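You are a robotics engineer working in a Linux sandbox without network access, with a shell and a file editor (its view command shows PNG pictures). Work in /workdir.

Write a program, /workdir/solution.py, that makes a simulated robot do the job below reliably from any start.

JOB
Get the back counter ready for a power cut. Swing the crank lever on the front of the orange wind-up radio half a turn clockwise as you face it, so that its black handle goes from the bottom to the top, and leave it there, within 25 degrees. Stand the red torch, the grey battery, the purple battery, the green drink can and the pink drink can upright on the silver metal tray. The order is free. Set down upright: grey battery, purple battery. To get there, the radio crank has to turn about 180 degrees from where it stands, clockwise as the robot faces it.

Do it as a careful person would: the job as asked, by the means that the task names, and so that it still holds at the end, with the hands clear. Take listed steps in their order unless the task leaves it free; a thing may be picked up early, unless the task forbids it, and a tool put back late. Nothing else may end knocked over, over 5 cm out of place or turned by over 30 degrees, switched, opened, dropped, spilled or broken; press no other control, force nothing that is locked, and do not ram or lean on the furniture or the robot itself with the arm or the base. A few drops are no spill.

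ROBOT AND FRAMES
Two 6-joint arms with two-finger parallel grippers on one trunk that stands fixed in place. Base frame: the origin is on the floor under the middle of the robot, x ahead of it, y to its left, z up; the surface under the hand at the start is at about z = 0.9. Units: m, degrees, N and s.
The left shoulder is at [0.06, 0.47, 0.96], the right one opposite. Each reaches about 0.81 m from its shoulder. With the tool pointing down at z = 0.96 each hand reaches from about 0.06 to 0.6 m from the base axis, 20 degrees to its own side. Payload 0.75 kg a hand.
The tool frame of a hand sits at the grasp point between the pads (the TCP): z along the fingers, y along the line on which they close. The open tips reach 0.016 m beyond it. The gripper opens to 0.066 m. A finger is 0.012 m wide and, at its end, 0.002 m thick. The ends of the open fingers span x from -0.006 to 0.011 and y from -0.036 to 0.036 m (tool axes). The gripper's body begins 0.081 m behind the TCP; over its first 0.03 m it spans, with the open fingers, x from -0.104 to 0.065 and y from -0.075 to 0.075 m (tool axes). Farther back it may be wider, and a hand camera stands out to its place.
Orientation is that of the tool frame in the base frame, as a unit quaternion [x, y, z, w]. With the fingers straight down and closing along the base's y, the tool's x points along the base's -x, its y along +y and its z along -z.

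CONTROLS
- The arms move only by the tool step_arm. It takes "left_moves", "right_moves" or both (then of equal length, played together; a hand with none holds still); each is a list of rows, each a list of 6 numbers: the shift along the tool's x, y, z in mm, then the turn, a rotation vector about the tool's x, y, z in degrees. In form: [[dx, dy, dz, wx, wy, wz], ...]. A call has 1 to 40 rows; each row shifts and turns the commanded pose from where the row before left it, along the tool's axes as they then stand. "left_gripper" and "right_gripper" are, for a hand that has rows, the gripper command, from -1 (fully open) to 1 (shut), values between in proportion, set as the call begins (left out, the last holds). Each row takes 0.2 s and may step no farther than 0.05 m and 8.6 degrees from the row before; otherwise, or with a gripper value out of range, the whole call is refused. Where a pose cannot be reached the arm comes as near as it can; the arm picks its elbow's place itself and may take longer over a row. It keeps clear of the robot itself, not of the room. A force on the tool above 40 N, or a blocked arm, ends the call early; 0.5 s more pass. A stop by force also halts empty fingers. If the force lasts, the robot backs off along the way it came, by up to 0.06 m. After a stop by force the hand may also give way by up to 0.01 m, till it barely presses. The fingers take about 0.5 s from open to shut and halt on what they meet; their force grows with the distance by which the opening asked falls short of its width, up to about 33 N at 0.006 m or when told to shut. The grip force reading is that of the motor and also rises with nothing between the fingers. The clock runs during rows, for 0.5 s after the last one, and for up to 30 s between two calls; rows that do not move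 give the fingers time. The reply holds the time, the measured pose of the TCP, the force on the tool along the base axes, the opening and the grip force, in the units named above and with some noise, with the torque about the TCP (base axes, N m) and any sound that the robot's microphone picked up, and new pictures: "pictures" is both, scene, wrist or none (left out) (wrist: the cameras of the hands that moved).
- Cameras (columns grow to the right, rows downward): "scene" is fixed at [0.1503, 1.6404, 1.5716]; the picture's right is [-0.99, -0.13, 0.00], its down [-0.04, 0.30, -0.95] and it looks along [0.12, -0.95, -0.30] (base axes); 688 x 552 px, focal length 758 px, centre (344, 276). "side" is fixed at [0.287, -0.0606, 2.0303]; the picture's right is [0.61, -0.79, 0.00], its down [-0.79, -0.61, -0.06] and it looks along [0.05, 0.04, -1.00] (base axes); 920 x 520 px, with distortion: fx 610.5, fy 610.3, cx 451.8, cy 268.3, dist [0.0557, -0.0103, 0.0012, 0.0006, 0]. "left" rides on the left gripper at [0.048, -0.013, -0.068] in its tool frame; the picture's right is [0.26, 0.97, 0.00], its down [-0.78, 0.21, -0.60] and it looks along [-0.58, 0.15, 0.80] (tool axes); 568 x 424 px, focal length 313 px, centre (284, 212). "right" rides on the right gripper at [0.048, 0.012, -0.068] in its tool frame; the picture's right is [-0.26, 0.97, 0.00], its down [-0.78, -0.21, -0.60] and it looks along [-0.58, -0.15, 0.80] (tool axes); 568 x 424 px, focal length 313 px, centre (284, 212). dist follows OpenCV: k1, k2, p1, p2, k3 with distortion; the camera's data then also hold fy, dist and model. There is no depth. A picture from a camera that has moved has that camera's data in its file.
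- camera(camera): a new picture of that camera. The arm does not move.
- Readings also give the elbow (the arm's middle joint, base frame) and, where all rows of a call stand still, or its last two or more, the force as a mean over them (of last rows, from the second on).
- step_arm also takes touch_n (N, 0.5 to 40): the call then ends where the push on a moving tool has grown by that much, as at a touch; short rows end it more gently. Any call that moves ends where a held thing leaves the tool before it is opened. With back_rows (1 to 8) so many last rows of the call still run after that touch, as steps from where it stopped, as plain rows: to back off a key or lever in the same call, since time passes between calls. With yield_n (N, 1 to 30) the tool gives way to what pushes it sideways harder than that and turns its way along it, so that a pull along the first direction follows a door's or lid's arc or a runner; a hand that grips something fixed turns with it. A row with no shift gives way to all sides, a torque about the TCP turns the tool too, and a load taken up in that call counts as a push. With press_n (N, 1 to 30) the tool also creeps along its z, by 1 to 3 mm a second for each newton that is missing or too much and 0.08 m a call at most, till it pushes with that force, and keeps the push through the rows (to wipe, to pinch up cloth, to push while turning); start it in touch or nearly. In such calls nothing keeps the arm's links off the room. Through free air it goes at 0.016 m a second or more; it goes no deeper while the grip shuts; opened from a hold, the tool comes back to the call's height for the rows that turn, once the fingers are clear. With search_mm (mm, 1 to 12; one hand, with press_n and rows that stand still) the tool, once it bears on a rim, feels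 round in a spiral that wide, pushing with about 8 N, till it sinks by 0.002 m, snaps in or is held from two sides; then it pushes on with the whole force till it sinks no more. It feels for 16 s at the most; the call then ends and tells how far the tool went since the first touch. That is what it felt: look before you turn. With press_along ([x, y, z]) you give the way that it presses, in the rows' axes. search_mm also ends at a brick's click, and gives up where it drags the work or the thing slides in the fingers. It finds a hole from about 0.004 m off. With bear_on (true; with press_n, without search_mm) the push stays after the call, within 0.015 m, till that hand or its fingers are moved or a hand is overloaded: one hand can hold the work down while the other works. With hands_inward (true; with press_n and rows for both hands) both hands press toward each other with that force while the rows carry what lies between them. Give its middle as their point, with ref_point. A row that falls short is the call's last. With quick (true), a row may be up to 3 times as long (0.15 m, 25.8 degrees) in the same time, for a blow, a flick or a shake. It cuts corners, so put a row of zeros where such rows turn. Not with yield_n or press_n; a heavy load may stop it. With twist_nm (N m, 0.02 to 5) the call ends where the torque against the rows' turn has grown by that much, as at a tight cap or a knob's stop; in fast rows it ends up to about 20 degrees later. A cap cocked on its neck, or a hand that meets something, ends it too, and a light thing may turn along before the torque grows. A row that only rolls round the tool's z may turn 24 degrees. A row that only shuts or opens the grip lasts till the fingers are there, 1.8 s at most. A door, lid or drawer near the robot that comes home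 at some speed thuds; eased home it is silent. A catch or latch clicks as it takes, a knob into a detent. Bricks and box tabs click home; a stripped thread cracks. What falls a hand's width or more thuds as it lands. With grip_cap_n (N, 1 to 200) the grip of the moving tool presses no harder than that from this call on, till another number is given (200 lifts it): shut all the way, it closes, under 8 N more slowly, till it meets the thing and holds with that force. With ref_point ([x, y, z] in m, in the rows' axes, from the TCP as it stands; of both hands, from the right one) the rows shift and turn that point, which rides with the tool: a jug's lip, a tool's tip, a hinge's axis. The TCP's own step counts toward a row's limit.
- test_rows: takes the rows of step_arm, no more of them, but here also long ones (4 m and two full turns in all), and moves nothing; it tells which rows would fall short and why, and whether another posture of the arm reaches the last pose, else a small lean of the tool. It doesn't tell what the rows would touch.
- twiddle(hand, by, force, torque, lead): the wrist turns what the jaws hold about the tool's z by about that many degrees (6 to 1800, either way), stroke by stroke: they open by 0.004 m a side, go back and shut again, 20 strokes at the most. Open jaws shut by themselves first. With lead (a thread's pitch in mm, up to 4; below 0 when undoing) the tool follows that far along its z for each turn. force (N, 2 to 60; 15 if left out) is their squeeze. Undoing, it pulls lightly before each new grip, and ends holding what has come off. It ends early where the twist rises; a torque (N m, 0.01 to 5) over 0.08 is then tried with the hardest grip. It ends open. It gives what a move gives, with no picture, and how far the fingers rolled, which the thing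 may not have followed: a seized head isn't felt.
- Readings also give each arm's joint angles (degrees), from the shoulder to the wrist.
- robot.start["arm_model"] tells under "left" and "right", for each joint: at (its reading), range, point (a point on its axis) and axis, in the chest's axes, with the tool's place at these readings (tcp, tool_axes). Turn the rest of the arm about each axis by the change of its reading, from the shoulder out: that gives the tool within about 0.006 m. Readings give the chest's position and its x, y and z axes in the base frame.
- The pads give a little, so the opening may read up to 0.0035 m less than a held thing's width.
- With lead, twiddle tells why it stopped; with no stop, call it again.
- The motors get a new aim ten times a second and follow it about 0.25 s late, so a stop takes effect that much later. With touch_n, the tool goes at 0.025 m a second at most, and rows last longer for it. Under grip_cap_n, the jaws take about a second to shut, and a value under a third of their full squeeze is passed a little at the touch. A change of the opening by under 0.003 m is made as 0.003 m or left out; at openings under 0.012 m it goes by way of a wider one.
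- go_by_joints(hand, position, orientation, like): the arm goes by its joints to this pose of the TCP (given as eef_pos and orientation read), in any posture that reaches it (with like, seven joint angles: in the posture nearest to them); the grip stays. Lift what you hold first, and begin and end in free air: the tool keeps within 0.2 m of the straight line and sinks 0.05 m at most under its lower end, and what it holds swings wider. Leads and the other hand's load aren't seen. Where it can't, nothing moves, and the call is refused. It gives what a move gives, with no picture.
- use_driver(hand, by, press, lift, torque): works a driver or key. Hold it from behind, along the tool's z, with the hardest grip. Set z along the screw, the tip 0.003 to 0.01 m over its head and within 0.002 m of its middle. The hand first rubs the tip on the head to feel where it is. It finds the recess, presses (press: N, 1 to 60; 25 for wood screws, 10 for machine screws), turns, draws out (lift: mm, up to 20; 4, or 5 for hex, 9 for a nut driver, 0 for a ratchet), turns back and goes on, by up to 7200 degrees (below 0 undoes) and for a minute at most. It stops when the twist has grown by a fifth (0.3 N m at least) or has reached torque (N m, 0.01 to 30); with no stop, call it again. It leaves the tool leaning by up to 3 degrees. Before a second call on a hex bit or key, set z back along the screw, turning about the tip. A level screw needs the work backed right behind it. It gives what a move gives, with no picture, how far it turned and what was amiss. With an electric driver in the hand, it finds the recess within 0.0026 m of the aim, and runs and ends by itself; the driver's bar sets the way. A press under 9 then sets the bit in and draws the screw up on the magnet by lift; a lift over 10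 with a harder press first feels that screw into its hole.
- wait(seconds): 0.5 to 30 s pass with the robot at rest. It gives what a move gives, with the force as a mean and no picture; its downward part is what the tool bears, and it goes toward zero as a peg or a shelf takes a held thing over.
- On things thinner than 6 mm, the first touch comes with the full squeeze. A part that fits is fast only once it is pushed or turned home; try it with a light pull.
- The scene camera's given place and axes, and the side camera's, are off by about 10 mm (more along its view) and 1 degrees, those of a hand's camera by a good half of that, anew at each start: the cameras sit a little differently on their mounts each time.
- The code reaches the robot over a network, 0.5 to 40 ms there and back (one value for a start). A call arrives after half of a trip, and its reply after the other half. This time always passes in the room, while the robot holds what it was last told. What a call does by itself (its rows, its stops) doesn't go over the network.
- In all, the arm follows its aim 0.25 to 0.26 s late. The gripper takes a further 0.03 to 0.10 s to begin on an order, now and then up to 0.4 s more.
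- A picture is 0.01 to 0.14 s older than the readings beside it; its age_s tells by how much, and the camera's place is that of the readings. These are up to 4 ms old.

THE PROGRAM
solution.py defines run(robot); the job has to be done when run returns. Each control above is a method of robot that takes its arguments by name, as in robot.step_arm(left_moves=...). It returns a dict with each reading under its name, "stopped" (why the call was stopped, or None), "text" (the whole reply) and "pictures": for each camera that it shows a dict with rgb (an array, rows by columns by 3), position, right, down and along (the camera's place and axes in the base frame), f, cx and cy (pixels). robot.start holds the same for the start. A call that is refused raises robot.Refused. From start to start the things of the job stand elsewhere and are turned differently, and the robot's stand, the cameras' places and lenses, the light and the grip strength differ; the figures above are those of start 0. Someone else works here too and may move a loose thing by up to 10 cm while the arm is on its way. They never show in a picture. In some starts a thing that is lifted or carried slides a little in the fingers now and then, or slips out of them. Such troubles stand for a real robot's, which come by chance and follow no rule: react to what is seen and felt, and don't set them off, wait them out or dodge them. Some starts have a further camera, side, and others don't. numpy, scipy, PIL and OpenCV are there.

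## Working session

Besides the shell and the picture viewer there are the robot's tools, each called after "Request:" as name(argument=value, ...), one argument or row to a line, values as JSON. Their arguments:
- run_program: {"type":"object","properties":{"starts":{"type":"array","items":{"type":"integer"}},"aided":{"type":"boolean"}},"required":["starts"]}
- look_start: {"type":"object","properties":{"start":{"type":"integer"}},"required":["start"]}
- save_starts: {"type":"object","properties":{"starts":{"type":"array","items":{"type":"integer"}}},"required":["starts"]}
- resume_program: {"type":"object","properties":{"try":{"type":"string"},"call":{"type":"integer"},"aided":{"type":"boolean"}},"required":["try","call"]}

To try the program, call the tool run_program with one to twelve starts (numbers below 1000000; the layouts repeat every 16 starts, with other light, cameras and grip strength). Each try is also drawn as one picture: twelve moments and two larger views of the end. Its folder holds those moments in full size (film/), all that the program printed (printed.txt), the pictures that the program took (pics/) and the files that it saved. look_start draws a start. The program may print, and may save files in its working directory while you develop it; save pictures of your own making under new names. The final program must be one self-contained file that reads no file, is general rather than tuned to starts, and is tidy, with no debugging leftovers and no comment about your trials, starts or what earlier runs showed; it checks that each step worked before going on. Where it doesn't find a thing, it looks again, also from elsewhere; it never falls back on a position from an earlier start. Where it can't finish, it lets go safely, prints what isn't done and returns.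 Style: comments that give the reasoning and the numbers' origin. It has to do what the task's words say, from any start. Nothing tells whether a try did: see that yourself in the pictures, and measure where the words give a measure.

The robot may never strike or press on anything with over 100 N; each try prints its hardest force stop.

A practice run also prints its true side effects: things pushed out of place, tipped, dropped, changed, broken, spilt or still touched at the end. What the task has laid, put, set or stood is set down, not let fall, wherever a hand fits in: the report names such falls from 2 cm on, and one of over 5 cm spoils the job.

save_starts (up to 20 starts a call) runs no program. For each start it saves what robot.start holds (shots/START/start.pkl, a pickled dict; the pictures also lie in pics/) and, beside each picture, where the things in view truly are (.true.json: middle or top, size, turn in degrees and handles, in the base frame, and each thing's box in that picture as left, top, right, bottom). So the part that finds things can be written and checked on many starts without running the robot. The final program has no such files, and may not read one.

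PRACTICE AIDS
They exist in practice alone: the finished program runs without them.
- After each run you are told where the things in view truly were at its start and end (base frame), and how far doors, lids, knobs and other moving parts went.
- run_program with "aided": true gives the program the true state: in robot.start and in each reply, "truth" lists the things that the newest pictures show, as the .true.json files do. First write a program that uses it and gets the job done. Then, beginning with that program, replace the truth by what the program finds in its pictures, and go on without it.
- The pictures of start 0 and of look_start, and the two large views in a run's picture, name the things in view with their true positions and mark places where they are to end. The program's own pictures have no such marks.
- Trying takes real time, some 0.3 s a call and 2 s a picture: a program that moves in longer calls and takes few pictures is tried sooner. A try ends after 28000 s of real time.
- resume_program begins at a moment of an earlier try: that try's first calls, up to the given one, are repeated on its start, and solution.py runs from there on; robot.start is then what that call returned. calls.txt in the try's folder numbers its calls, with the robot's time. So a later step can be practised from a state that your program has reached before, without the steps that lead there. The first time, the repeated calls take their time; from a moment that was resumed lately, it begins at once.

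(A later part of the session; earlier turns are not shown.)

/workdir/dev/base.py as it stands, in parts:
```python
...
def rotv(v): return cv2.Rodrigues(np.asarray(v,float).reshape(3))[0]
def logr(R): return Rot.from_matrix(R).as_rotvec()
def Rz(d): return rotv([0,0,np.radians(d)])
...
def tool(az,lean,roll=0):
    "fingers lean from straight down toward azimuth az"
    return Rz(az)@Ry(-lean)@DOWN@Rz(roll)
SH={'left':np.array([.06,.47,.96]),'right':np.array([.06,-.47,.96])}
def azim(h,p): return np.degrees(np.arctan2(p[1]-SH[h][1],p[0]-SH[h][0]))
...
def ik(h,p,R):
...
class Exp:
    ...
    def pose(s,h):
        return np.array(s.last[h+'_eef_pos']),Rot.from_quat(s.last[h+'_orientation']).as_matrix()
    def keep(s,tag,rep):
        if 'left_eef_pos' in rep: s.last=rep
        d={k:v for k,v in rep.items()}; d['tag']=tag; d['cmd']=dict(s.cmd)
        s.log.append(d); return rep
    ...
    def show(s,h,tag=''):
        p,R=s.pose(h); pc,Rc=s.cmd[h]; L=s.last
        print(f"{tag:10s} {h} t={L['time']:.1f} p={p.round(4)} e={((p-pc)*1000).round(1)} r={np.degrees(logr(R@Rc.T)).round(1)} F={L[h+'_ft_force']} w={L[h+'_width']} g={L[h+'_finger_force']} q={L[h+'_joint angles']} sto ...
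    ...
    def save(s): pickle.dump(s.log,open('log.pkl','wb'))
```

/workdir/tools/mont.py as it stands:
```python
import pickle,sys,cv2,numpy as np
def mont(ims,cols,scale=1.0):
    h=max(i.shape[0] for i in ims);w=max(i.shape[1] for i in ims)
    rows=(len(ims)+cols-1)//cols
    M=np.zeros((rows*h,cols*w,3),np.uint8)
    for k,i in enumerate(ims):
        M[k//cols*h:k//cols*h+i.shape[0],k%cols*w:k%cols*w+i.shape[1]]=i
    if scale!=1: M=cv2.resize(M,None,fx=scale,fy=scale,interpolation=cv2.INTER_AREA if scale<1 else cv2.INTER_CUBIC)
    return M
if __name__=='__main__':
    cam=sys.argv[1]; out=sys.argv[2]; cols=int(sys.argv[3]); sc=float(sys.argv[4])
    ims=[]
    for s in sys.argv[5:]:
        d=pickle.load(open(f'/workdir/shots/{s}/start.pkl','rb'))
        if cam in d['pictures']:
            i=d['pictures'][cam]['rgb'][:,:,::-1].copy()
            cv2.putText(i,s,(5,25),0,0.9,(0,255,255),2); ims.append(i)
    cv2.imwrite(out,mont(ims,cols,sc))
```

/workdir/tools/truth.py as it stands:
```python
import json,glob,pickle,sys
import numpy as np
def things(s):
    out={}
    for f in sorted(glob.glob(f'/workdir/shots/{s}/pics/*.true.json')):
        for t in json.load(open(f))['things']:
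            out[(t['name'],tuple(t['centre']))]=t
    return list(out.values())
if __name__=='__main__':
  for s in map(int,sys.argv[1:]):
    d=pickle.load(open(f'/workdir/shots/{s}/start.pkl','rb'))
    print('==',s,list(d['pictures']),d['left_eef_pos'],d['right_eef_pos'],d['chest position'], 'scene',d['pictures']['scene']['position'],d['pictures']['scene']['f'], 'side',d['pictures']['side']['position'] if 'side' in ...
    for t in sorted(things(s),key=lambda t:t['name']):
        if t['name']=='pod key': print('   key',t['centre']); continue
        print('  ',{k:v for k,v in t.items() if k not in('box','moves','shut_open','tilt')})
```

Request:
run_program(
  starts=[0],
  aided=true,
)

```text
start 0: the program ran to its end; ended at 89 s after 64 calls; force stops 0; side effects: none; picture: runs/003_start0/film.png
truly, at the start (base frame, m): radio crank middle [0.657, 0.09, 0.961], turned to 0.0 degrees (shut 0.0, open 360.0); torch battery middle [0.308, -0.386, 0.93], turned -103.0 degrees; baking tray middle [0.475, 0.037, 0.909], turned 82.0 degrees; torch middle [0.38, -0.243, 0.975], turned 52.0 degrees; torch battery middle [0.503, -0.314, 0.93], turned 45.0 degrees; drink can middle [0.364, 0.408, 0.967], turned 133.0 degrees; drink can middle [0.368, 0.303, 0.967], turned -91.0 degrees; pod key middle [0.565, 0.309, 0.904], turned -72.0 degrees; wind-up radio power switch middle [0.67, 0.2, 1.035], turned to 0.0 degrees (shut 0.0, open 90.0); pod key middle [0.565, 0.366, 0.904], turned -78.0 degrees
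truly, at the end (base frame, m): radio crank middle [0.657, 0.09, 0.961], turned to 0.0 degrees (shut 0.0, open 360.0); torch battery middle [0.308, -0.386, 0.93], turned -103.0 degrees; baking tray middle [0.475, 0.037, 0.909], turned 82.0 degrees; torch middle [0.38, -0.243, 0.975], turned 52.0 degrees; torch battery middle [0.429, -0.265, 0.93], turned 45.0 degrees; drink can middle [0.364, 0.408, 0.967], turned 133.0 degrees; drink can middle [0.368, 0.303, 0.967], turned -91.0 degrees; pod key middle [0.566, 0.479, 0.904], turned -90.0 degrees; pod key middle [0.566, 0.422, 0.904], turned -84.0 degrees; pod key middle [0.565, 0.366, 0.904], turned -78.0 degrees; pod key middle [0.565, 0.309, 0.904], turned -72.0 degrees
truly, parts that move: radio crank turns from 0 (shut) to 360 (open) degrees: 0 at the start, 0 to 0 on the way, 0 at the end; wind-up radio power switch turns from 0 (shut) to 90 (open) degrees: 0 at the start, 0 to 0 on the way, 0 at the end; pod key cabinet door turns from 0 (shut) to 105 (open) degrees: 0 at the start, 0 to 0 on the way, 0 at the end
-108.5  -51.2  -21.8] r=[  1.4 -13.7 -44.5] F=[5.7, 3.2, 11.5] w=0.0659 g=0.1 q=[3.5, -38.3, 0.0, 89.1, -5.1, 116.5, 35.3] stop=None
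small      right t=77.4 p=[ 0.1966 -0.4774  1.2278] e=[-109.6  -50.8  -24.2] r=[  1.3 -13.5 -44.4] F=[3.5, -1.9, -0.8] w=0.0659 g=0.0 q=[3.6, -38.3, 0.0, 89.1, -5.1, 116.7, 35.3] stop=None
small      right t=78.5 p=[ 0.1959 -0.4777  1.228 ] e=[-110.3  -51.1  -26. ] r=[  1.2 -13.4 -44.5] F=[-0.4, 2.4, -11.4] w=0.0659 g=0.0 q=[3.5, -38.3, 0.0, 89.0, -5.1, 117.0, 35.3] stop=None
small      right t=79.6 p=[ 0.1942 -0.4771  1.2307] e=[-112.   -50.5  -25.3] r=[  1.4 -13.6 -44.2] F=[-0.4, -2.2, -12.3] w=0.0659 g=0.0 q=[3.7, -38.3, 0.0, 88.3, -5.1, 117.5, 35.3] stop=None
small      right t=80.8 p=[ 0.1969 -0.4781  1.2278] e=[-109.3  -51.5  -22.2] r=[  1.3 -13.5 -44.5] F=[5.6, 1.3, 14.5] w=0.0659 g=0.1 q=[3.3, -38.3, 0.0, 89.1, -5.0, 116.7, 35.1] stop=None
small      right t=81.9 p=[ 0.1979 -0.478   1.2245] e=[-108.3  -51.4  -21.5] r=[  1.3 -13.5 -44.5] F=[6.1, 3.1, 13.8] w=0.0659 g=0.1 q=[3.2, -38.5, 0.0, 89.9, -5.0, 116.1, 35.1] stop=None
shut       right t=83.7 p=[ 0.197  -0.4781  1.2242] e=[-109.2  -51.5  -25.8] r=[  1.3 -13.4 -44.5] F=[1.3, -0.8, -10.6] w=0.0 g=25.7 q=[3.0, -38.6, 0.0, 90.0, -4.9, 116.2, 35.0] stop=None
half       right t=86.4 p=[ 0.197  -0.4782  1.2243] e=[-109.2  -51.6  -25.7] r=[  1.3 -13.4 -44.5] F=[1.4, 1.7, 6.0] w=0.0331 g=0.1 q=[2.9, -38.6, 0.0, 90.0, -4.8, 116.2, 34.9] stop=None
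open       right t=88.8 p=[ 0.197  -0.4782  1.2242] e=[-109.2  -51.6  -25.8] r=[  1.3 -13.4 -44.5] F=[0.1, 2.5, 6.2] w=0.0659 g=0.0 q=[2.9, -38.6, 0.0, 90.0, -4.8, 116.2, 34.9] stop=None
time: 88.8
left_eef_pos: [0.3058, 0.5065, 1.2192]
left_orientation: [-0.062, 0.994, -0.023, 0.083]
left_ft_force: [-1.1, 0.3, -9.5]
left_mean force: [-1.06, 0.35, -9.94]
left_wrist_torque: [0.1, -0.38, 0.0]
left_width: 0.0659
left_finger_force: 0.0
left_joint angles: [-11.6, -19.0, 0.0, 78.3, 4.2, 111.6, -2.6]
left_elbow: [0.02, 0.4619, 1.2629]
right_eef_pos: [0.197, -0.4782, 1.2242]
right_orientation: [0.296, 0.948, 0.001, 0.114]
right_ft_force: [0.1, 2.5, 6.2]
right_mean force: [1.48, 1.6, 5.5]
right_wrist_torque: [-0.05, 0.24, -0.04]
right_width: 0.0659
right_finger_force: 0.0
right_joint angles: [2.9, -38.6, 0.0, 90.0, -4.8, 116.2, 34.9]
right_elbow: [-0.08, -0.4771, 1.2319]
right joints allow a turn about the tool's z of: [140.0, -210.0]
chest position: [-0.0001, 0.0001, 0.9599]
chest axes: [[1.0, 0.0, 0.0], [0.0, 1.0, 0.0], [0.0, 0.0, 1.0]]
```

```bash
cd /workdir; ls runs/003_start0 runs/003_start0/pics | head -40; head -36 runs/003_start0/printed.txt | cut -c1-200; head -8 runs/003_start0/calls.txt | cut -c1-300
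```

```text
runs/003_start0:
calls.txt
film
film.png
log.pkl
pics
printed.txt
solution.py

runs/003_start0/pics:
000_left.json
000_left.png
000_right.json
000_right.png
000_scene.json
000_scene.png
000_side.json
000_side.png
006_left.json
006_left.png
008_left.json
008_left.png
009_left.json
009_left.png
010_left.json
010_left.png
011_left.json
011_left.png
013_left.json
013_left.png
014_left.json
014_left.png
015_left.json
015_left.png
017_scene.json
017_scene.png
018_side.json
018_side.png
019_left.json
019_left.png
zero       left t=1.0 p=[0.2745 0.0953 1.1134] e=[ 0.  -0.1  0. ] r=[0. 0. 0.] F=[-1.5, 5.1, -4.1] w=0.0659 g=0.1 q=[60.3, 17.4, 0.0, 56.2, -0.1, 107.1, 60.3] stop=None
zero       left t=1.9 p=[0.2745 0.0953 1.1134] e=[ 0.  -0.1  0. ] r=[0. 0. 0.] F=[-2.0, 5.2, -4.3] w=0.0659 g=0.1 q=[60.3, 17.4, 0.0, 56.2, -0.1, 107.1, 60.3] stop=None
zero       right t=2.8 p=[ 0.2588 -0.1299  1.1143] e=[-0.4  0.1  0. ] r=[ 0.1  0.1 -0. ] F=[-0.1, 1.3, 1.4] w=0.0659 g=0.0 q=[59.6, 8.5, 0.0, 68.7, 0.1, 103.4, 59.5] stop=None
zero       right t=3.8 p=[ 0.2588 -0.1299  1.1143] e=[-0.4  0.1  0. ] r=[ 0.1  0.1 -0. ] F=[1.5, 1.3, 1.2] w=0.0659 g=0.1 q=[59.6, 8.5, 0.0, 68.7, 0.1, 103.4, 59.5] stop=None
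up         left t=4.9 p=[0.2732 0.0975 1.1766] e=[ -1.3   2.1 -23.4] r=[-0.2 -0.2 -0.1] F=[-12.0, 20.6, -19.5] w=0.0659 g=0.0 q=[60.3, 26.1, 0.0, 28.7, -0.2, 125.6, 60.2] stop=None
view       left t=7.5 p=[0.2557 0.2386 1.221 ] e=[  2.9  -1.6 -29. ] r=[-0.   0.3  0.1] F=[7.8, -11.0, 12.1] w=0.0659 g=0.0 q=[49.6, -2.0, 0.0, 60.0, 0.3, 122.2, -0.1] stop=None
view       left t=9.2 p=[0.2878 0.3662 1.2209] e=[  1.2   1.9 -29.1] r=[-0.3  0.5 -0.1] F=[9.9, -6.1, 14.1] w=0.0659 g=0.1 q=[24.0, -12.2, 0.0, 71.2, 0.7, 121.4, -0.7] stop=None
view       left t=10.9 p=[0.2826 0.4732 1.2205] e=[  2.6   3.2 -29.5] r=[-1.1  0.3 -0.2] F=[9.7, -1.1, 11.4] w=0.0659 g=0.1 q=[-1.9, -17.3, 0.0, 75.9, 1.4, 121.8, -1.4] stop=None
view       left t=11.9 p=[0.2711 0.4445 1.2206] e=[ 11.7  67.5 -29.4] r=[ -3.6 -10.2  17. ] F=[-8.1, 2.4, -13.1] w=0.0659 g=0.0 q=[6.5, -16.7, 0.0, 75.6, 0.5, 125.5, -1.3] stop=None
view       left t=13.8 p=[0.2908 0.4406 1.1227] e=[ 31.4  63.6 -27.3] r=[-3.3 -9.6 16.9] F=[7.8, -2.6, 9.8] w=0.0659 g=0.1 q=[6.0, -42.4, 0.0, 118.1, 1.5, 74.2, -2.0] stop=None
view       left t=16.0 p=[0.4199 0.2867 1.1487] e=[77.1 99.5 -1.3] r=[-2.6 -9.5 17.1] F=[-10.7, 6.0, -7.7] w=0.0659 g=0.0 q=[28.7, -14.9, 0.0, 97.6, -4.1, 58.3, 0.8] stop=None
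view       left t=17.9 p=[0.5796 0.2552 1.1278] e=[ 98.3 138.7  27.8] r=[-3.  -9.2 16.8] F=[-15.3, 5.3, -5.3] w=0.0659 g=0.0 q=[22.9, 7.9, 0.0, 83.1, -2.4, 34.7, 0.1] stop=None
view       left t=19.5 p=[0.5809 0.2103 1.0338] e=[132.  129.2  33.8] r=[-3.1 -9.9 17.3] F=[3.7, -0.3, 7.1] w=0.0659 g=0.1 q=[27.1, 14.2, 0.0, 92.7, -5.3, 18.3, 2.1] stop=None
view       left t=21.1 p=[0.4958 0.255  1.0014] e=[117.6 103.2   1.4] r=[-2.4 -9.1 16.5] F=[14.2, -7.4, -0.5] w=0.0659 g=0.0 q=[27.1, 3.5, 0.0, 105.7, -4.0, 32.1, 0.4] stop=None
view       left t=23.0 p=[0.4592 0.2611 1.1986] e=[ 81.  109.3  -1.4] r=[-2.3 -9.  16.8] F=[-4.8, 3.4, -10.9] w=0.0659 g=0.1 q=[29.2, -3.6, 0.0, 75.9, -3.8, 69.3, 0.2] stop=None
view       left t=25.6 p=[0.305  0.5061 1.2182] e=[ -1.2  79.5 -31.8] r=[-3.3 -9.1 17. ] F=[-0.3, -1.5, -10.6] w=0.0659 g=0.1 q=[-11.4, -19.1, 0.0, 78.7, 4.0, 111.6, -2.6] stop=None
small      left t=26.7 p=[0.305  0.5065 1.2207] e=[ -3.2  79.9 -29.3] r=[-3.3 -9.5 17. ] F=[-3.1, -2.1, -9.6] w=0.0659 g=0.0 q=[-11.5, -19.1, 0.0, 78.1, 4.0, 111.7, -2.7] stop=None
small      left t=27.9 p=[0.3052 0.5066 1.2228] e=[ -5.   80.  -27.2] r=[ -3.3 -10.   17. ] F=[-6.3, -2.8, -14.8] w=0.0659 g=0.1 q=[-11.5, -19.1, 0.0, 77.7, 4.1, 111.7, -2.7] stop=None
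small      left t=29.0 p=[0.3067 0.5071 1.2245] e=[ -5.5  80.5 -25.5] r=[ -3.3 -10.1  17. ] F=[-8.7, -3.0, -14.6] w=0.0659 g=0.1 q=[-11.6, -18.9, 0.0, 77.2, 4.1, 111.7, -2.7] stop=None
small      left t=30.1 p=[0.3064 0.5071 1.2216] e=[  0.2  80.5 -28.4] r=[-3.4 -9.6 17. ] F=[10.4, 2.3, 11.6] w=0.0659 g=0.0 q=[-11.6, -18.9, 0.0, 77.7, 4.1, 111.7, -2.7] stop=None
small      left t=31.3 p=[0.306  0.5084 1.2218] e=[ -0.2  79.8 -28.2] r=[-3.4 -9.6 17. ] F=[7.7, -0.6, 6.2] w=0.0659 g=0.1 q=[-12.0, -18.9, 0.0, 77.7, 4.1, 111.7, -3.1] stop=None
small      left t=32.4 p=[0.3055 0.5101 1.2217] e=[ -0.7  79.5 -28.3] r=[-3.4 -9.6 17. ] F=[7.5, -0.6, 7.2] w=0.0659 g=0.0 q=[-12.4, -18.9, 0.0, 77.7, 4.2, 111.8, -3.6] stop=None
small      left t=33.6 p=[0.3046 0.5123 1.2211] e=[ -1.6  79.7 -28.9] r=[-3.4 -9.5 17. ] F=[7.8, 1.3, 7.4] w=0.0659 g=0.0 q=[-13.1, -19.0, 0.0, 77.9, 4.3, 111.8, -4.1] stop=None
small      left t=34.7 p=[0.3057 0.5064 1.2212] e=[ -0.5  79.8 -28.8] r=[-3.5 -9.5 17. ] F=[3.0, 1.7, -2.2] w=0.0659 g=0.0 q=[-11.6, -19.0, 0.0, 77.9, 4.2, 111.8, -2.8] stop=None
small      left t=35.8 p=[0.3044 0.506  1.2221] e=[ -1.8  79.4 -29.9] r=[-3.5 -9.3 16.9] F=[-2.0, -1.0, -11.6] w=0.0659 g=0.1 q=[-11.6, -19.0, 0.0, 77.7, 4.2, 112.2, -2.7] stop=None
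small      left t=37.0 p=[0.3032 0.5058 1.2241] e=[ -3.   79.2 -29.9] r=[-3.5 -9.4 16.9] F=[-2.5, -1.6, -11.9] w=0.0659 g=0.0 q=[-11.6, -19.0, 0.0, 77.2, 4.2, 112.6, -2.7] stop=None
small      left t=38.1 p=[0.3021 0.5058 1.2274] e=[ -4.1  79.2 -28.6] r=[-3.4 -9.5 16.9] F=[-3.6, -2.5, -12.0] w=0.0659 g=0.0 q=[-11.6, -19.0, 0.0, 76.5, 4.2, 113.1, -2.7] stop=None
small      left t=39.2 p=[0.3043 0.506  1.224 ] e=[ -1.9  79.4 -26. ] r=[-3.4 -9.5 16.9] F=[8.0, 1.5, 12.4] w=0.0659 g=0.1 q=[-11.6, -19.0, 0.0, 77.3, 4.2, 112.3, -2.7] stop=None
small      left t=40.4 p=[0.3063 0.5063 1.2189] e=[  0.1  79.7 -27.1] r=[-3.5 -9.4 17. ] F=[10.3, 2.4, 13.5] w=0.0659 g=0.0 q=[-11.6, -19.0, 0.0, 78.4, 4.2, 111.5, -2.7] stop=None
shut       left t=42.1 p=[0.3061 0.5065 1.2189] e=[ -0.1  79.9 -31.1] r=[-3.5 -9.4 17.1] F=[1.3, 0.0, -7.3] w=0.0 g=25.5 q=[-11.6, -19.0, 0.0, 78.4, 4.2, 111.5, -2.7] stop=None
half       left t=44.1 p=[0.3059 0.5065 1.2189] e=[ -0.3  79.9 -31.1] r=[-3.5 -9.3 17.1] F=[0.5, 0.9, -7.0] w=0.0331 g=0.0 q=[-11.6, -19.0, 0.0, 78.4, 4.2, 111.5, -2.7] stop=None
open       left t=46.0 p=[0.3059 0.5065 1.219 ] e=[ -0.3  79.9 -31. ] r=[-3.5 -9.3 17.1] F=[-0.3, 0.5, -10.3] w=0.0659 g=0.0 q=[-11.6, -19.0, 0.0, 78.3, 4.2, 111.6, -2.6] stop=None
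up         right t=47.6 p=[ 0.2584 -0.1328  1.2025] e=[-0.8 -2.8  2.5] r=[ 0.5 -0.1 -0. ] F=[-11.0, -16.1, -17.7] w=0.0659 g=0.0 q=[59.5, 17.6, 0.0, 36.8, 0.1, 125.7, 59.4] stop=None
view       right t=49.1 p=[ 0.2585 -0.1871  1.2211] e=[  5.7  53.1 -28.9] r=[ -0.6   0.1 -22. ] F=[11.9, 18.0, 17.7] w=0.0659 g=0.0 q=[55.0, 8.3, 0.0, 46.7, 0.0, 125.7, 26.9] stop=None
view       right t=50.8 p=[ 0.2447 -0.319   1.225 ] e=[-41.9  45.3 -25. ] r=[  0.3   0.3 -21.7] F=[9.7, 9.0, 12.5] w=0.0659 g=0.2 q=[39.0, -14.2, 0.0, 72.1, 0.4, 122.1, 35.9] stop=None
view       right t=52.6 p=[ 0.1986 -0.4171  1.2258] e=[-81.4  52.9 -24.2] r=[  0.7   0.  -21.7] F=[8.7, 5.4, 11.8] w=0.0659 g=0.1 q=[20.2, -29.6, 0.0, 83.8, 0.7, 125.4, 42.3] stop=None
1 1.0 s step_arm
2 1.9 s step_arm
3 2.8 s step_arm
4 3.8 s step_arm
5 4.9 s step_arm
6 7.5 s step_arm
7 9.2 s step_arm
8 10.9 s step_arm
```

```bash
cd /workdir; cat > tools/show.py <<'E'
import sys,cv2,glob,os
sys.path.insert(0,'/workdir/tools')
from mont import mont
# show.py run out cols scale pattern...
run,out,cols,sc=sys.argv[1:5]
ims=[]
for pat in sys.argv[5:]:
    for f in sorted(glob.glob(f'/workdir/runs/{run}*/pics/{pat}.png')):
        i=cv2.imread(f); cv2.putText(i,os.path.basename(f)[:-4],(5,20),0,0.6,(0,255,255),2); ims.append(i)
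cv2.imwrite('/workdir/view/'+out,mont(ims,int(cols),float(sc)))
print(len(ims))
E
python3 tools/show.py 003 a.png 4 0.8 '0[0-3]*_left' ; python3 tools/show.py 003 b.png 2 1 '01*_scene' '01*_side'
```

```text
13
2
```

View /workdir/view/a.png

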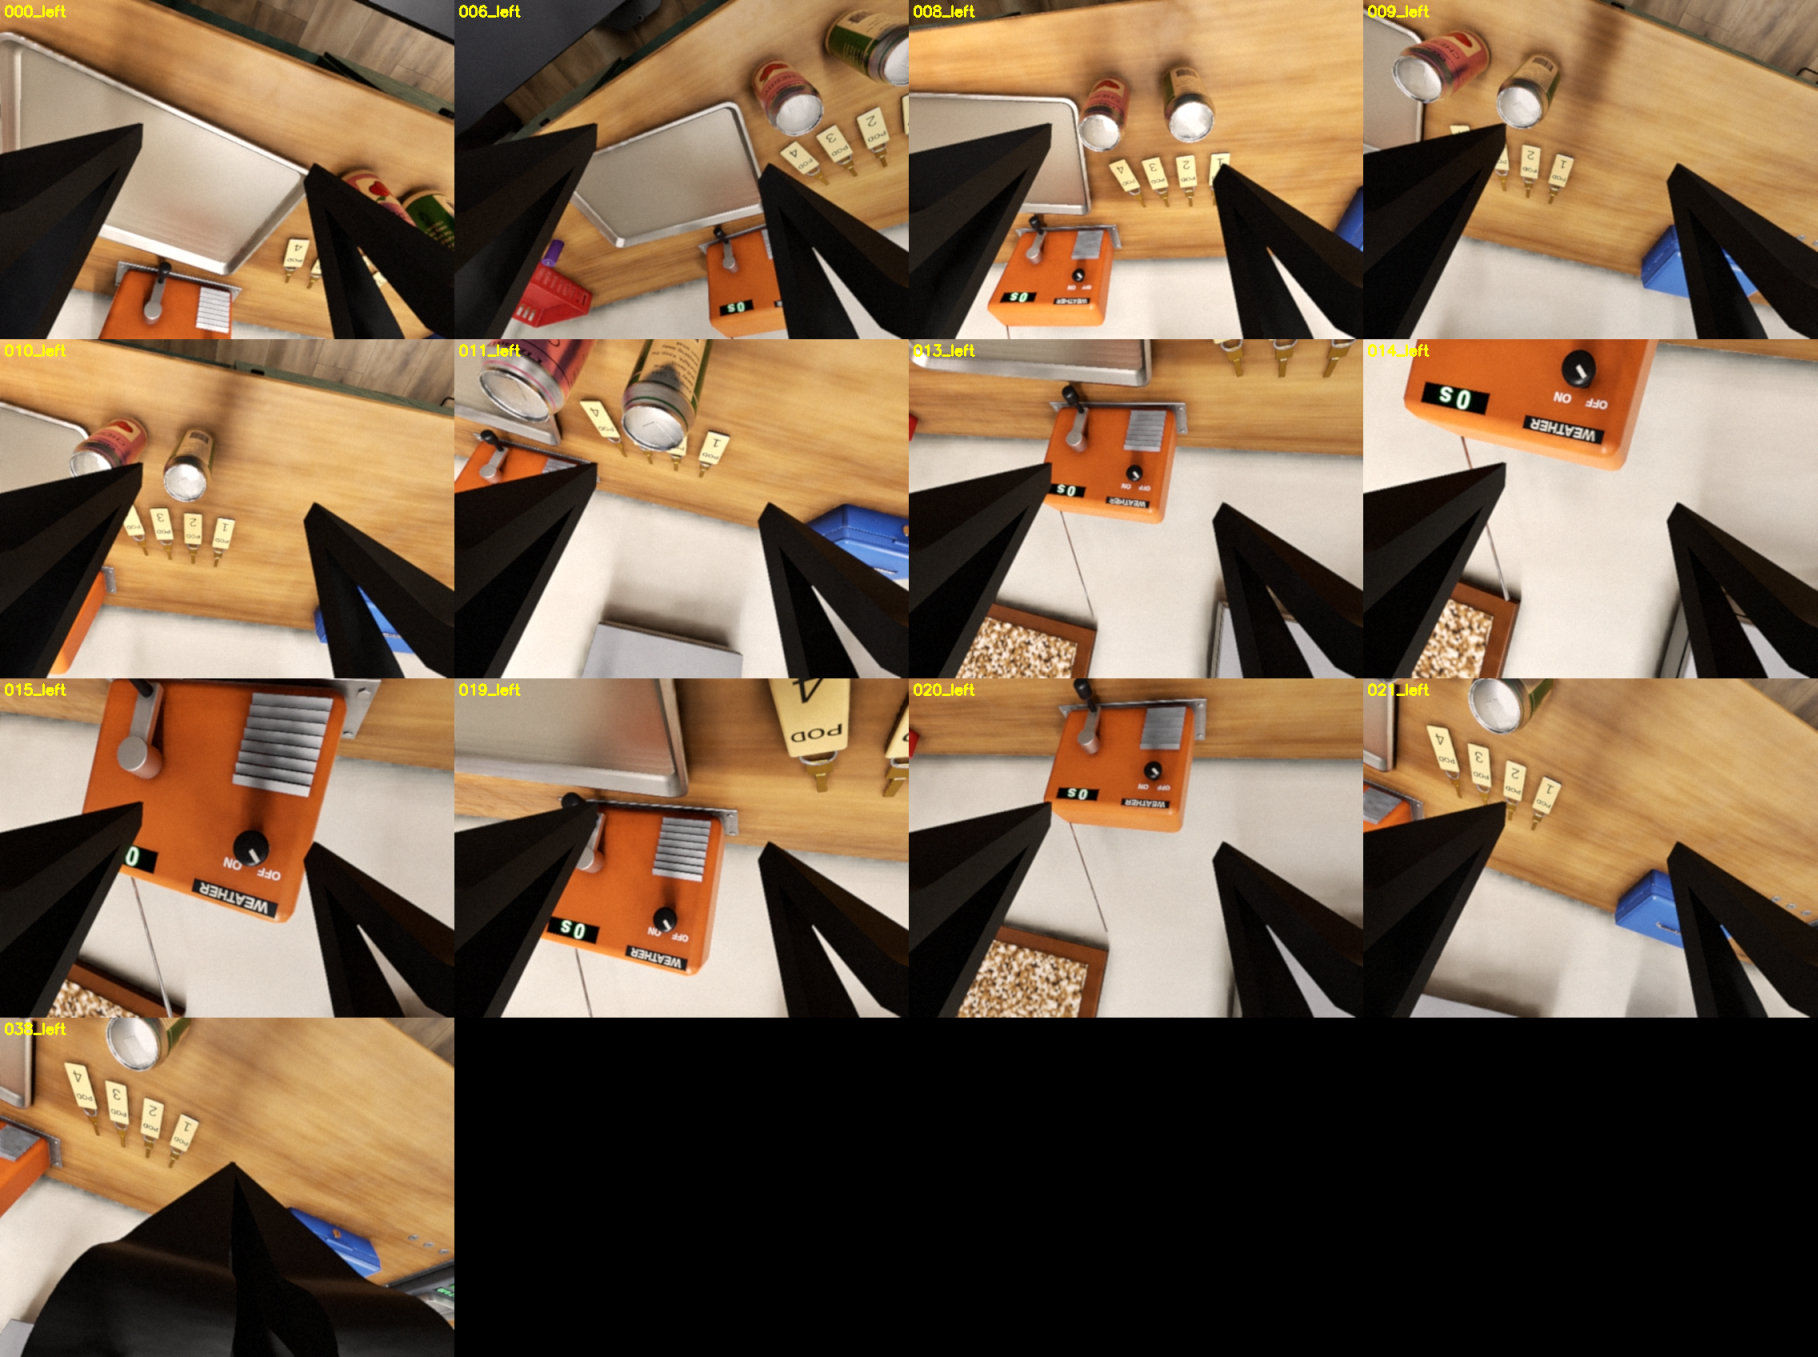

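View /workdir/view/b.png

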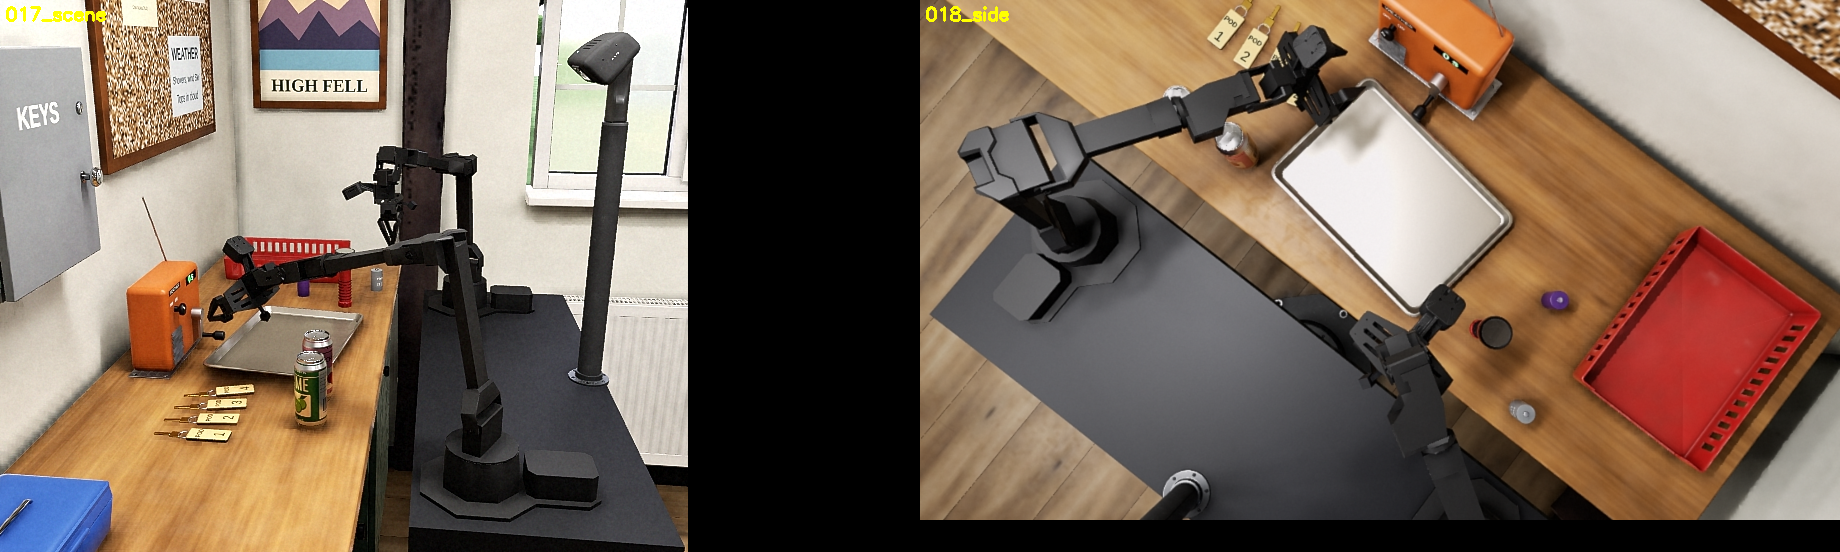

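```bash
cd /workdir; cat > dev/viz.py <<'E'
import numpy as np, cv2, pickle, sys
sys.path.insert(0,'/workdir/tools')
from mont import mont
def camRT(p): return np.array([p['right'],p['down'],p['along']]).T.astype(float),np.array(p['position'],float)
def proj(p,X,RT=None):
    R,t=RT or camRT(p); Y=(np.asarray(X,float)-t)@R
    x=Y[...,:2]/np.maximum(Y[...,2:],1e-3)
    if 'dist' in p:
        k1,k2,p1,p2,k3=p['dist']; r2=(x**2).sum(-1,keepdims=True); a,b=x[...,:1],x[...,1:]
        x=x*(1+k1*r2+k2*r2**2+k3*r2**3)+np.concatenate([2*p1*a*b+p2*(r2+2*a*a),p1*(r2+2*b*b)+2*p2*a*b],-1)
    return x*[p['f'],p.get('fy',p['f'])]+[p['cx'],p['cy']],Y[...,2]
def poly(im,p,X,col,RT=None,closed=True,s=1):
    u,z=proj(p,X,RT)
    if (z<.01).any(): return
    cv2.polylines(im,[np.int32((u*s-.5)*16)],closed,col,1,cv2.LINE_AA,4)
def ring(c,r,z):
    a=np.linspace(0,2*np.pi,40); return np.c_[c[0]+r*np.cos(a),c[1]+r*np.sin(a),np.full(40,z)]
def draw_truth(im,p,things,RT=None,s=1):
    for t in things:
        c=t['centre']
        if t['name'] in('drink can','torch','torch battery'):
            r=t['size'][0]/2
            poly(im,p,ring(c,r if t['name']!='torch' else .017,t['foot_top_z'][0]),(255,0,0),RT,s=s); poly(im,p,ring(c,r,t['foot_top_z'][1]),(255,255,0),RT,s=s)
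        if t['name']=='baking tray':
            a=np.radians(t['yaw']); u=np.array([np.cos(a),np.sin(a),0]);v=np.array([-u[1],u[0],0]); C=np.array([c[0],c[1],.918])
            poly(im,p,[C+i*.195*u+j*.135*v for i,j in((1,1),(1,-1),(-1,-1),(-1,1))],(0,255,0),RT,s=s)
        if 'pivot' in t and 'radio' in t['name']:
            poly(im,p,[t['pivot'],t['centre'],t['handles'][0]],(0,255,255),RT,False,s=s)
E
cat > dev/v1.py <<'E'
from viz import *
import truth
log=pickle.load(open('/workdir/runs/003_start0/log.pkl','rb'))
T=truth.things(0)
ims=[]
for h in('left','right'):
  n=0
  for d in log:
    if h in d['pictures'] and n<6:
        p=d['pictures'][h]; im=p['rgb'][:,:,::-1].copy(); draw_truth(im,p,T); ims.append(im); n+=1
cv2.imwrite('/workdir/view/a.png',mont(ims,4,.8))
print(log[5].keys()); print(log[0]['truth'][0])
E
cd dev; python3 v1.py
```

```text
dict_keys(['stopped', 'text', 'time', 'left_eef_pos', 'left_orientation', 'left_ft_force', 'left_wrist_torque', 'left_width', 'left_finger_force', 'left_joint angles', 'left_elbow', 'left hand out of reach, approached as far as the arm can', 'right_eef_pos', 'right_orientation', 'right_ft_force', 'right_wrist_torque', 'right_width', 'right_finger_force', 'right_joint angles', 'right_elbow', "left joints allow a turn about the tool's z of", 'chest position', 'chest axes', 'truth', 'pictures', 'tag', 'cmd'])
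{'name': 'radio crank', 'centre': [0.657, 0.09, 0.961], 'handles': [[0.623, 0.09, 0.935]], 'moves': 'turns', 'axis': [1.0, 0.0, 0.0], 'pivot': [0.685, 0.09, 0.985], 'now': 0.0, 'shut_open': [0.0, 360.0]}
```

View /workdir/view/a.png

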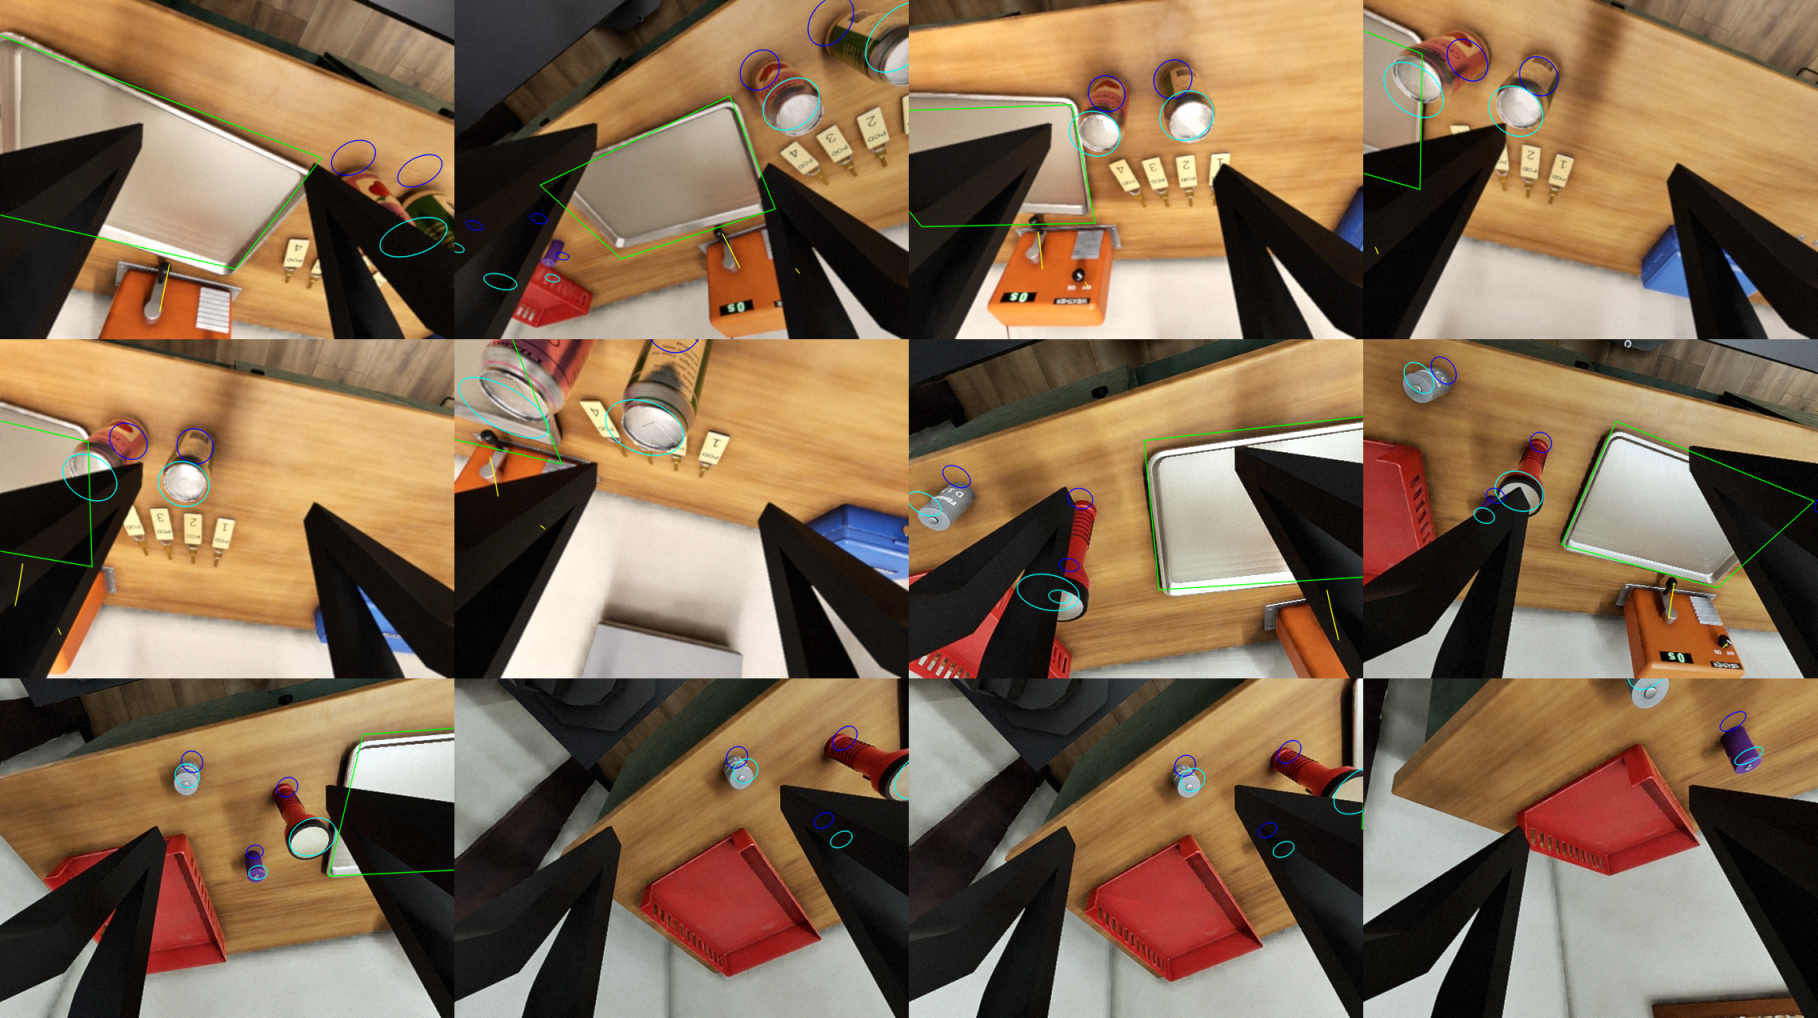

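```bash
cd /workdir; cat >> dev/base.py <<'E'

LO=np.array([-170,-100,-1,14,-170,-100,-170]); HI=np.array([170,66,1,170,170,123,170])
def ok(h,p,R):
    q=ik(h,p,R); return q is not None and (q>=LO).all() and (q<=HI).all()
def path(h,a,b,step=.035,turn=7):
    (p0,R0),(p1,R1)=a,b
    a0,a1=azim(h,p0),azim(h,p1)
    u0,u1=Rz(-a0)@(p0-SH[h]),Rz(-a1)@(p1-SH[h]); Q0,Q1=Rz(-a0)@R0,Rz(-a1)@R1
    w=logr(Q0.T@Q1)
    n=max(1,int(np.ceil(max(np.linalg.norm(p1-p0)*1.15/step,(np.degrees(np.linalg.norm(w))+abs(a1-a0))/turn))))
    return [(SH[h]+Rz(a0+(a1-a0)*t)@(u0+(u1-u0)*t),Rz(a0+(a1-a0)*t)@Q0@rotv(w*t)) for t in np.arange(1,n+1)/n]
class Exp2(Exp):
    def follow(s,h,P,tag='',pics='none',hold=2,**kw):
        bad=[i for i,x in enumerate(P) if not ok(h,*x)]
        if bad: print('unreachable',tag,bad,len(P),P[bad[0]][0],ik(h,*P[bad[0]])); return None
        rows=[]; p0,R0=s.cmd[h]
        for p,R in P:
            rows.append([float(x) for x in np.r_[R0.T@(p-p0)*1000,np.degrees(logr(R0.T@R))]]); p0,R0=p,R
        rows+=[[0]*6]*hold
        s.cmd[h]=(p0,R0)
        while rows:
            part,rows=rows[:40],rows[40:]
            rep=s.r.step_arm(**{h+'_moves':part},pictures=pics if not rows else 'none',**kw)
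            if rep['stopped']: break
        s.keep(tag,rep); s.show(h,tag)
        if rep['stopped']: s.cmd[h]=s.pose(h)
        return rep
    def go(s,h,p,R,tag='',pics='none',step=.035,**kw):
        return s.follow(h,path(h,s.cmd[h],(np.array(p,float),R),step),tag,pics,**kw)
    def truth(s,name): return [t for t in s.last['truth'] if t['name']==name]
E
cat > dev/e2.py <<'E'
def run(robot):
    e=Exp2(robot)
    try:
        h='left'
        c=e.truth('radio crank')[0]; H=np.array(c['handles'][0]); P=np.array(c['pivot'])
        R=tool(0,45)
        e.go(h,H+[-.18,0,.17],tool(0,20),'far',pics='wrist')
        e.go(h,H+[-.12,0,.07],tool(0,35),'mid',pics='wrist')
        e.go(h,H+[-.06,0,.04],R,'near',pics='wrist')
        e.go(h,H+[-.03,0,.025],R,'near',pics='both')
        e.go(h,H+[0,0,.006],R,'at',pics='both',step=.01)
        e.go(h,H+[0,0,.006],R,'grip',pics='both',hold=6,left_gripper=1,grip_cap_n=20)
        for a0 in range(0,180,30):
            Ps=[(H+[0,.05*np.sin(a),.006+.05-.05*np.cos(a)],R) for a in np.radians(np.arange(a0+5,a0+31,5))]
            e.follow(h,Ps,'turn',pics='both')
            print(a0+30,e.truth('radio crank'))
        p,_=e.cmd[h]
        e.go(h,p,R,'open',pics='both',hold=5,left_gripper=-1)
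        e.go(h,p+[-.08,0,.05],R,'back',pics='both')
        e.go(h,p+[-.16,0,.05],tool(0,20),'back',pics='both')
    finally:
        e.save()
E
cat dev/base.py dev/e2.py > solution.py
```

```text
(no output)
```

Request:
run_program(
  starts=[4],
  aided=true,
)

```text
start 4: the program crashed; ended at 21 s after 12 calls; force stops 1, the hardest at 40 N; side effects: radio crank is still touched; picture: runs/004_start4/film.png
truly, at the start (base frame, m): radio crank middle [0.657, 0.14, 0.961], turned to 0.0 degrees (shut 0.0, open 360.0); torch battery middle [0.341, -0.252, 0.93], turned -22.0 degrees; baking tray middle [0.479, 0.142, 0.909], turned 102.0 degrees; torch middle [0.402, -0.143, 0.975], turned 105.0 degrees; torch battery middle [0.511, -0.242, 0.93], turned -160.0 degrees; drink can middle [0.344, 0.523, 0.967], turned -59.0 degrees; drink can middle [0.433, 0.468, 0.967], turned -3.0 degrees; wind-up radio power switch middle [0.67, 0.25, 1.035], turned to 0.0 degrees (shut 0.0, open 90.0); pod key middle [0.599, 0.43, 0.904], turned -72.0 degrees; post tray middle [0.585, -0.5, 0.932], turned -90.0 degrees; pod key middle [0.6, 0.486, 0.904], turned -78.0 degrees; pod key middle [0.6, 0.543, 0.904], turned -84.0 degrees
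truly, at the end (base frame, m): radio crank middle [0.657, 0.163, 0.983], turned to 85.0 degrees (shut 0.0, open 360.0); torch battery middle [0.341, -0.252, 0.93], turned -22.0 degrees; baking tray middle [0.479, 0.142, 0.909], turned 102.0 degrees; torch middle [0.402, -0.143, 0.975], turned 105.0 degrees; torch battery middle [0.511, -0.242, 0.93], turned -160.0 degrees; drink can middle [0.344, 0.523, 0.967], turned -59.0 degrees; drink can middle [0.433, 0.468, 0.967], turned -3.0 degrees; wind-up radio power switch middle [0.67, 0.25, 1.035], turned to 0.0 degrees (shut 0.0, open 90.0); pod key middle [0.599, 0.43, 0.904], turned -72.0 degrees; pod key middle [0.6, 0.486, 0.904], turned -78.0 degrees; pod key middle [0.6, 0.543, 0.904], turned -84.0 degrees; post tray middle [0.585, -0.5, 0.932], turned -90.0 degrees; pod key middle [0.6, 0.6, 0.904], turned -90.0 degrees
truly, parts that move: radio crank turns from 0 (shut) to 360 (open) degrees: 0 at the start, -2.1 to 85.1 on the way, 85 at the end; wind-up radio power switch turns from 0 (shut) to 90 (open) degrees: 0 at the start, 0 to 0 on the way, 0 at the end
4, 'shut_open': [0.0, 360.0]}]
turn       left t=15.5 p=[0.6218 0.1692 0.9444] e=[ -1.2 -14.1 -21.6] r=[ 0.7  1.  -1.7] F=[28.1, -24.7, -6.8] w=0.0215 g=21.5 q=[35.2, 36.8, 0.0, 68.0, -35.4, 42.3, 52.7] stop=None
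60 [{'name': 'radio crank', 'centre': [0.657, 0.152, 0.964], 'handles': [[0.623, 0.165, 0.941]], 'moves': 'turns', 'axis': [1.0, 0.0, 0.0], 'pivot': [0.685, 0.14, 0.985], 'now': 29.5, 'shut_open': [0.0, 360.0]}]
turn       left t=17.7 p=[0.6201 0.1803 0.9522] e=[ -2.9  -9.7 -38.8] r=[ 1.7  2.7 -1.4] F=[12.4, -9.2, -15.2] w=0.0211 g=21.2 q=[34.3, 35.7, 0.0, 67.5, -32.8, 44.9, 49.2] stop=None
90 [{'name': 'radio crank', 'centre': [0.657, 0.157, 0.969], 'handles': [[0.623, 0.176, 0.951]], 'moves': 'turns', 'axis': [1.0, 0.0, 0.0], 'pivot': [0.685, 0.14, 0.985], 'now': 46.5, 'shut_open': [0.0, 360.0]}]
turn       left t=19.8 p=[0.62   0.1878 0.968 ] e=[ -3.    4.5 -48. ] r=[2.6 4.6 0.4] F=[-8.8, 6.6, -18.3] w=0.0211 g=20.8 q=[33.9, 35.7, 0.0, 63.7, -30.5, 50.8, 46.6] stop=None
120 [{'name': 'radio crank', 'centre': [0.657, 0.161, 0.975], 'handles': [[0.623, 0.185, 0.963]], 'moves': 'turns', 'axis': [1.0, 0.0, 0.0], 'pivot': [0.685, 0.14, 0.985], 'now': 64.4, 'shut_open': [0.0, 360.0]}]
turn       left t=21.2 p=[0.6224 0.1916 0.9896] e=[ -0.6  26.6 -44.7] r=[3.1 4.5 1.9] F=[11.1, -8.6, 10.5] w=0.0215 g=20.8 q=[33.8, 35.5, 0.0, 59.9, -30.1, 55.0, 45.4] stop=stopped in row 5 (left hand): the force on the tool passed its limit at 40 N (the readings are from after the stop); the commanded pose is now the measured one
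150 [{'name': 'radio crank', 'centre': [0.657, 0.163, 0.983], 'handles': [[0.623, 0.19, 0.981]], 'moves': 'turns', 'axis': [1.0, 0.0, 0.0], 'pivot': [0.685, 0.14, 0.985], 'now': 85.1, 'shut_open': [0.0, 360.0]}]
Traceback (most recent call last):
  File "solution.py", line 115, in run
    e.follow(h,Ps,'turn',pics='both')
    ~~~~~~~~^^^^^^^^^^^^^^^^^^^^^^^^^
  File "solution.py", line 93, in follow
    rep=s.r.step_arm(**{h+'_moves':part},pictures=pics if not rows else 'none',**kw)
Refused: row 1 steps farther than a row can; nothing moved
```

```bash
cd /workdir; head -9 runs/004_start4/printed.txt | cut -c1-220; python3 tools/show.py 004 a.png 4 0.8 '0*_left' ; python3 - <<'E'
import cv2,glob,sys
sys.path.insert(0,'/workdir/tools')
from mont import mont
ims=[cv2.imread(f)[150:470,0:320] for f in sorted(glob.glob('/workdir/runs/004*/pics/*scene.png'))]
cv2.imwrite('/workdir/view/b.png',mont(ims,4,1.4))
E
```

```text
far        left t=2.2 p=[0.4407 0.1422 1.1054] e=[-2.3  2.2  0.4] r=[0.3 0.4 0.1] F=[-12.7, 13.3, -8.0] w=0.0659 g=0.1 q=[46.4, 21.3, 0.0, 54.1, -14.3, 91.1, 44.3] stop=None
mid        left t=3.9 p=[0.503  0.138  1.0096] e=[-0.  -2.   4.6] r=[-0.2  0.1 -0.2] F=[2.9, -3.4, 5.1] w=0.0659 g=0.0 q=[45.2, 22.4, 0.0, 75.5, -28.0, 58.9, 54.7] stop=None
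near       left t=5.5 p=[0.5602 0.1395 0.9761] e=[-2.8 -0.5  1.1] r=[ 0.1  0.5 -0.1] F=[-12.5, 12.1, -1.0] w=0.0659 g=0.0 q=[42.5, 29.2, 0.0, 75.1, -40.1, 47.4, 62.6] stop=None
near       left t=6.8 p=[0.5907 0.1407 0.9606] e=[-2.3  0.7  0.6] r=[0.1 0.4 0. ] F=[-15.5, 12.5, -0.5] w=0.0659 g=0.1 q=[40.2, 34.7, 0.0, 68.8, -38.7, 46.7, 59.8] stop=None
at         left t=8.8 p=[0.6214 0.1401 0.9423] e=[-1.6  0.1  1.3] r=[0.1 0.4 0. ] F=[-17.8, 12.0, -0.7] w=0.0659 g=0.0 q=[38.1, 41.0, 0.0, 61.1, -36.7, 46.5, 56.3] stop=None
grip       left t=11.2 p=[0.6229 0.1418 0.9423] e=[-0.1  1.8  1.3] r=[-0.   0.5  0.4] F=[-12.0, 9.2, 1.2] w=0.0215 g=21.0 q=[37.9, 41.2, 0.0, 60.7, -36.5, 46.8, 56.1] stop=None
turn       left t=13.3 p=[0.6227 0.1527 0.9408] e=[ -0.3 -12.3  -6.9] r=[ 0.  -0.2 -1.2] F=[26.8, -24.1, 2.0] w=0.0215 g=20.8 q=[36.7, 38.9, 0.0, 65.3, -37.1, 42.9, 55.7] stop=None
30 [{'name': 'radio crank', 'centre': [0.657, 0.144, 0.962], 'handles': [[0.623, 0.148, 0.936]], 'moves': 'turns', 'axis': [1.0, 0.0, 0.0], 'pivot': [0.685, 0.14, 0.985], 'now': 9.4, 'shut_open': [0.0, 360.0]}]
turn       left t=15.5 p=[0.6218 0.1692 0.9444] e=[ -1.2 -14.1 -21.6] r=[ 0.7  1.  -1.7] F=[28.1, -24.7, -6.8] w=0.0215 g=21.5 q=[35.2, 36.8, 0.0, 68.0, -35.4, 42.3, 52.7] stop=None
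12
```

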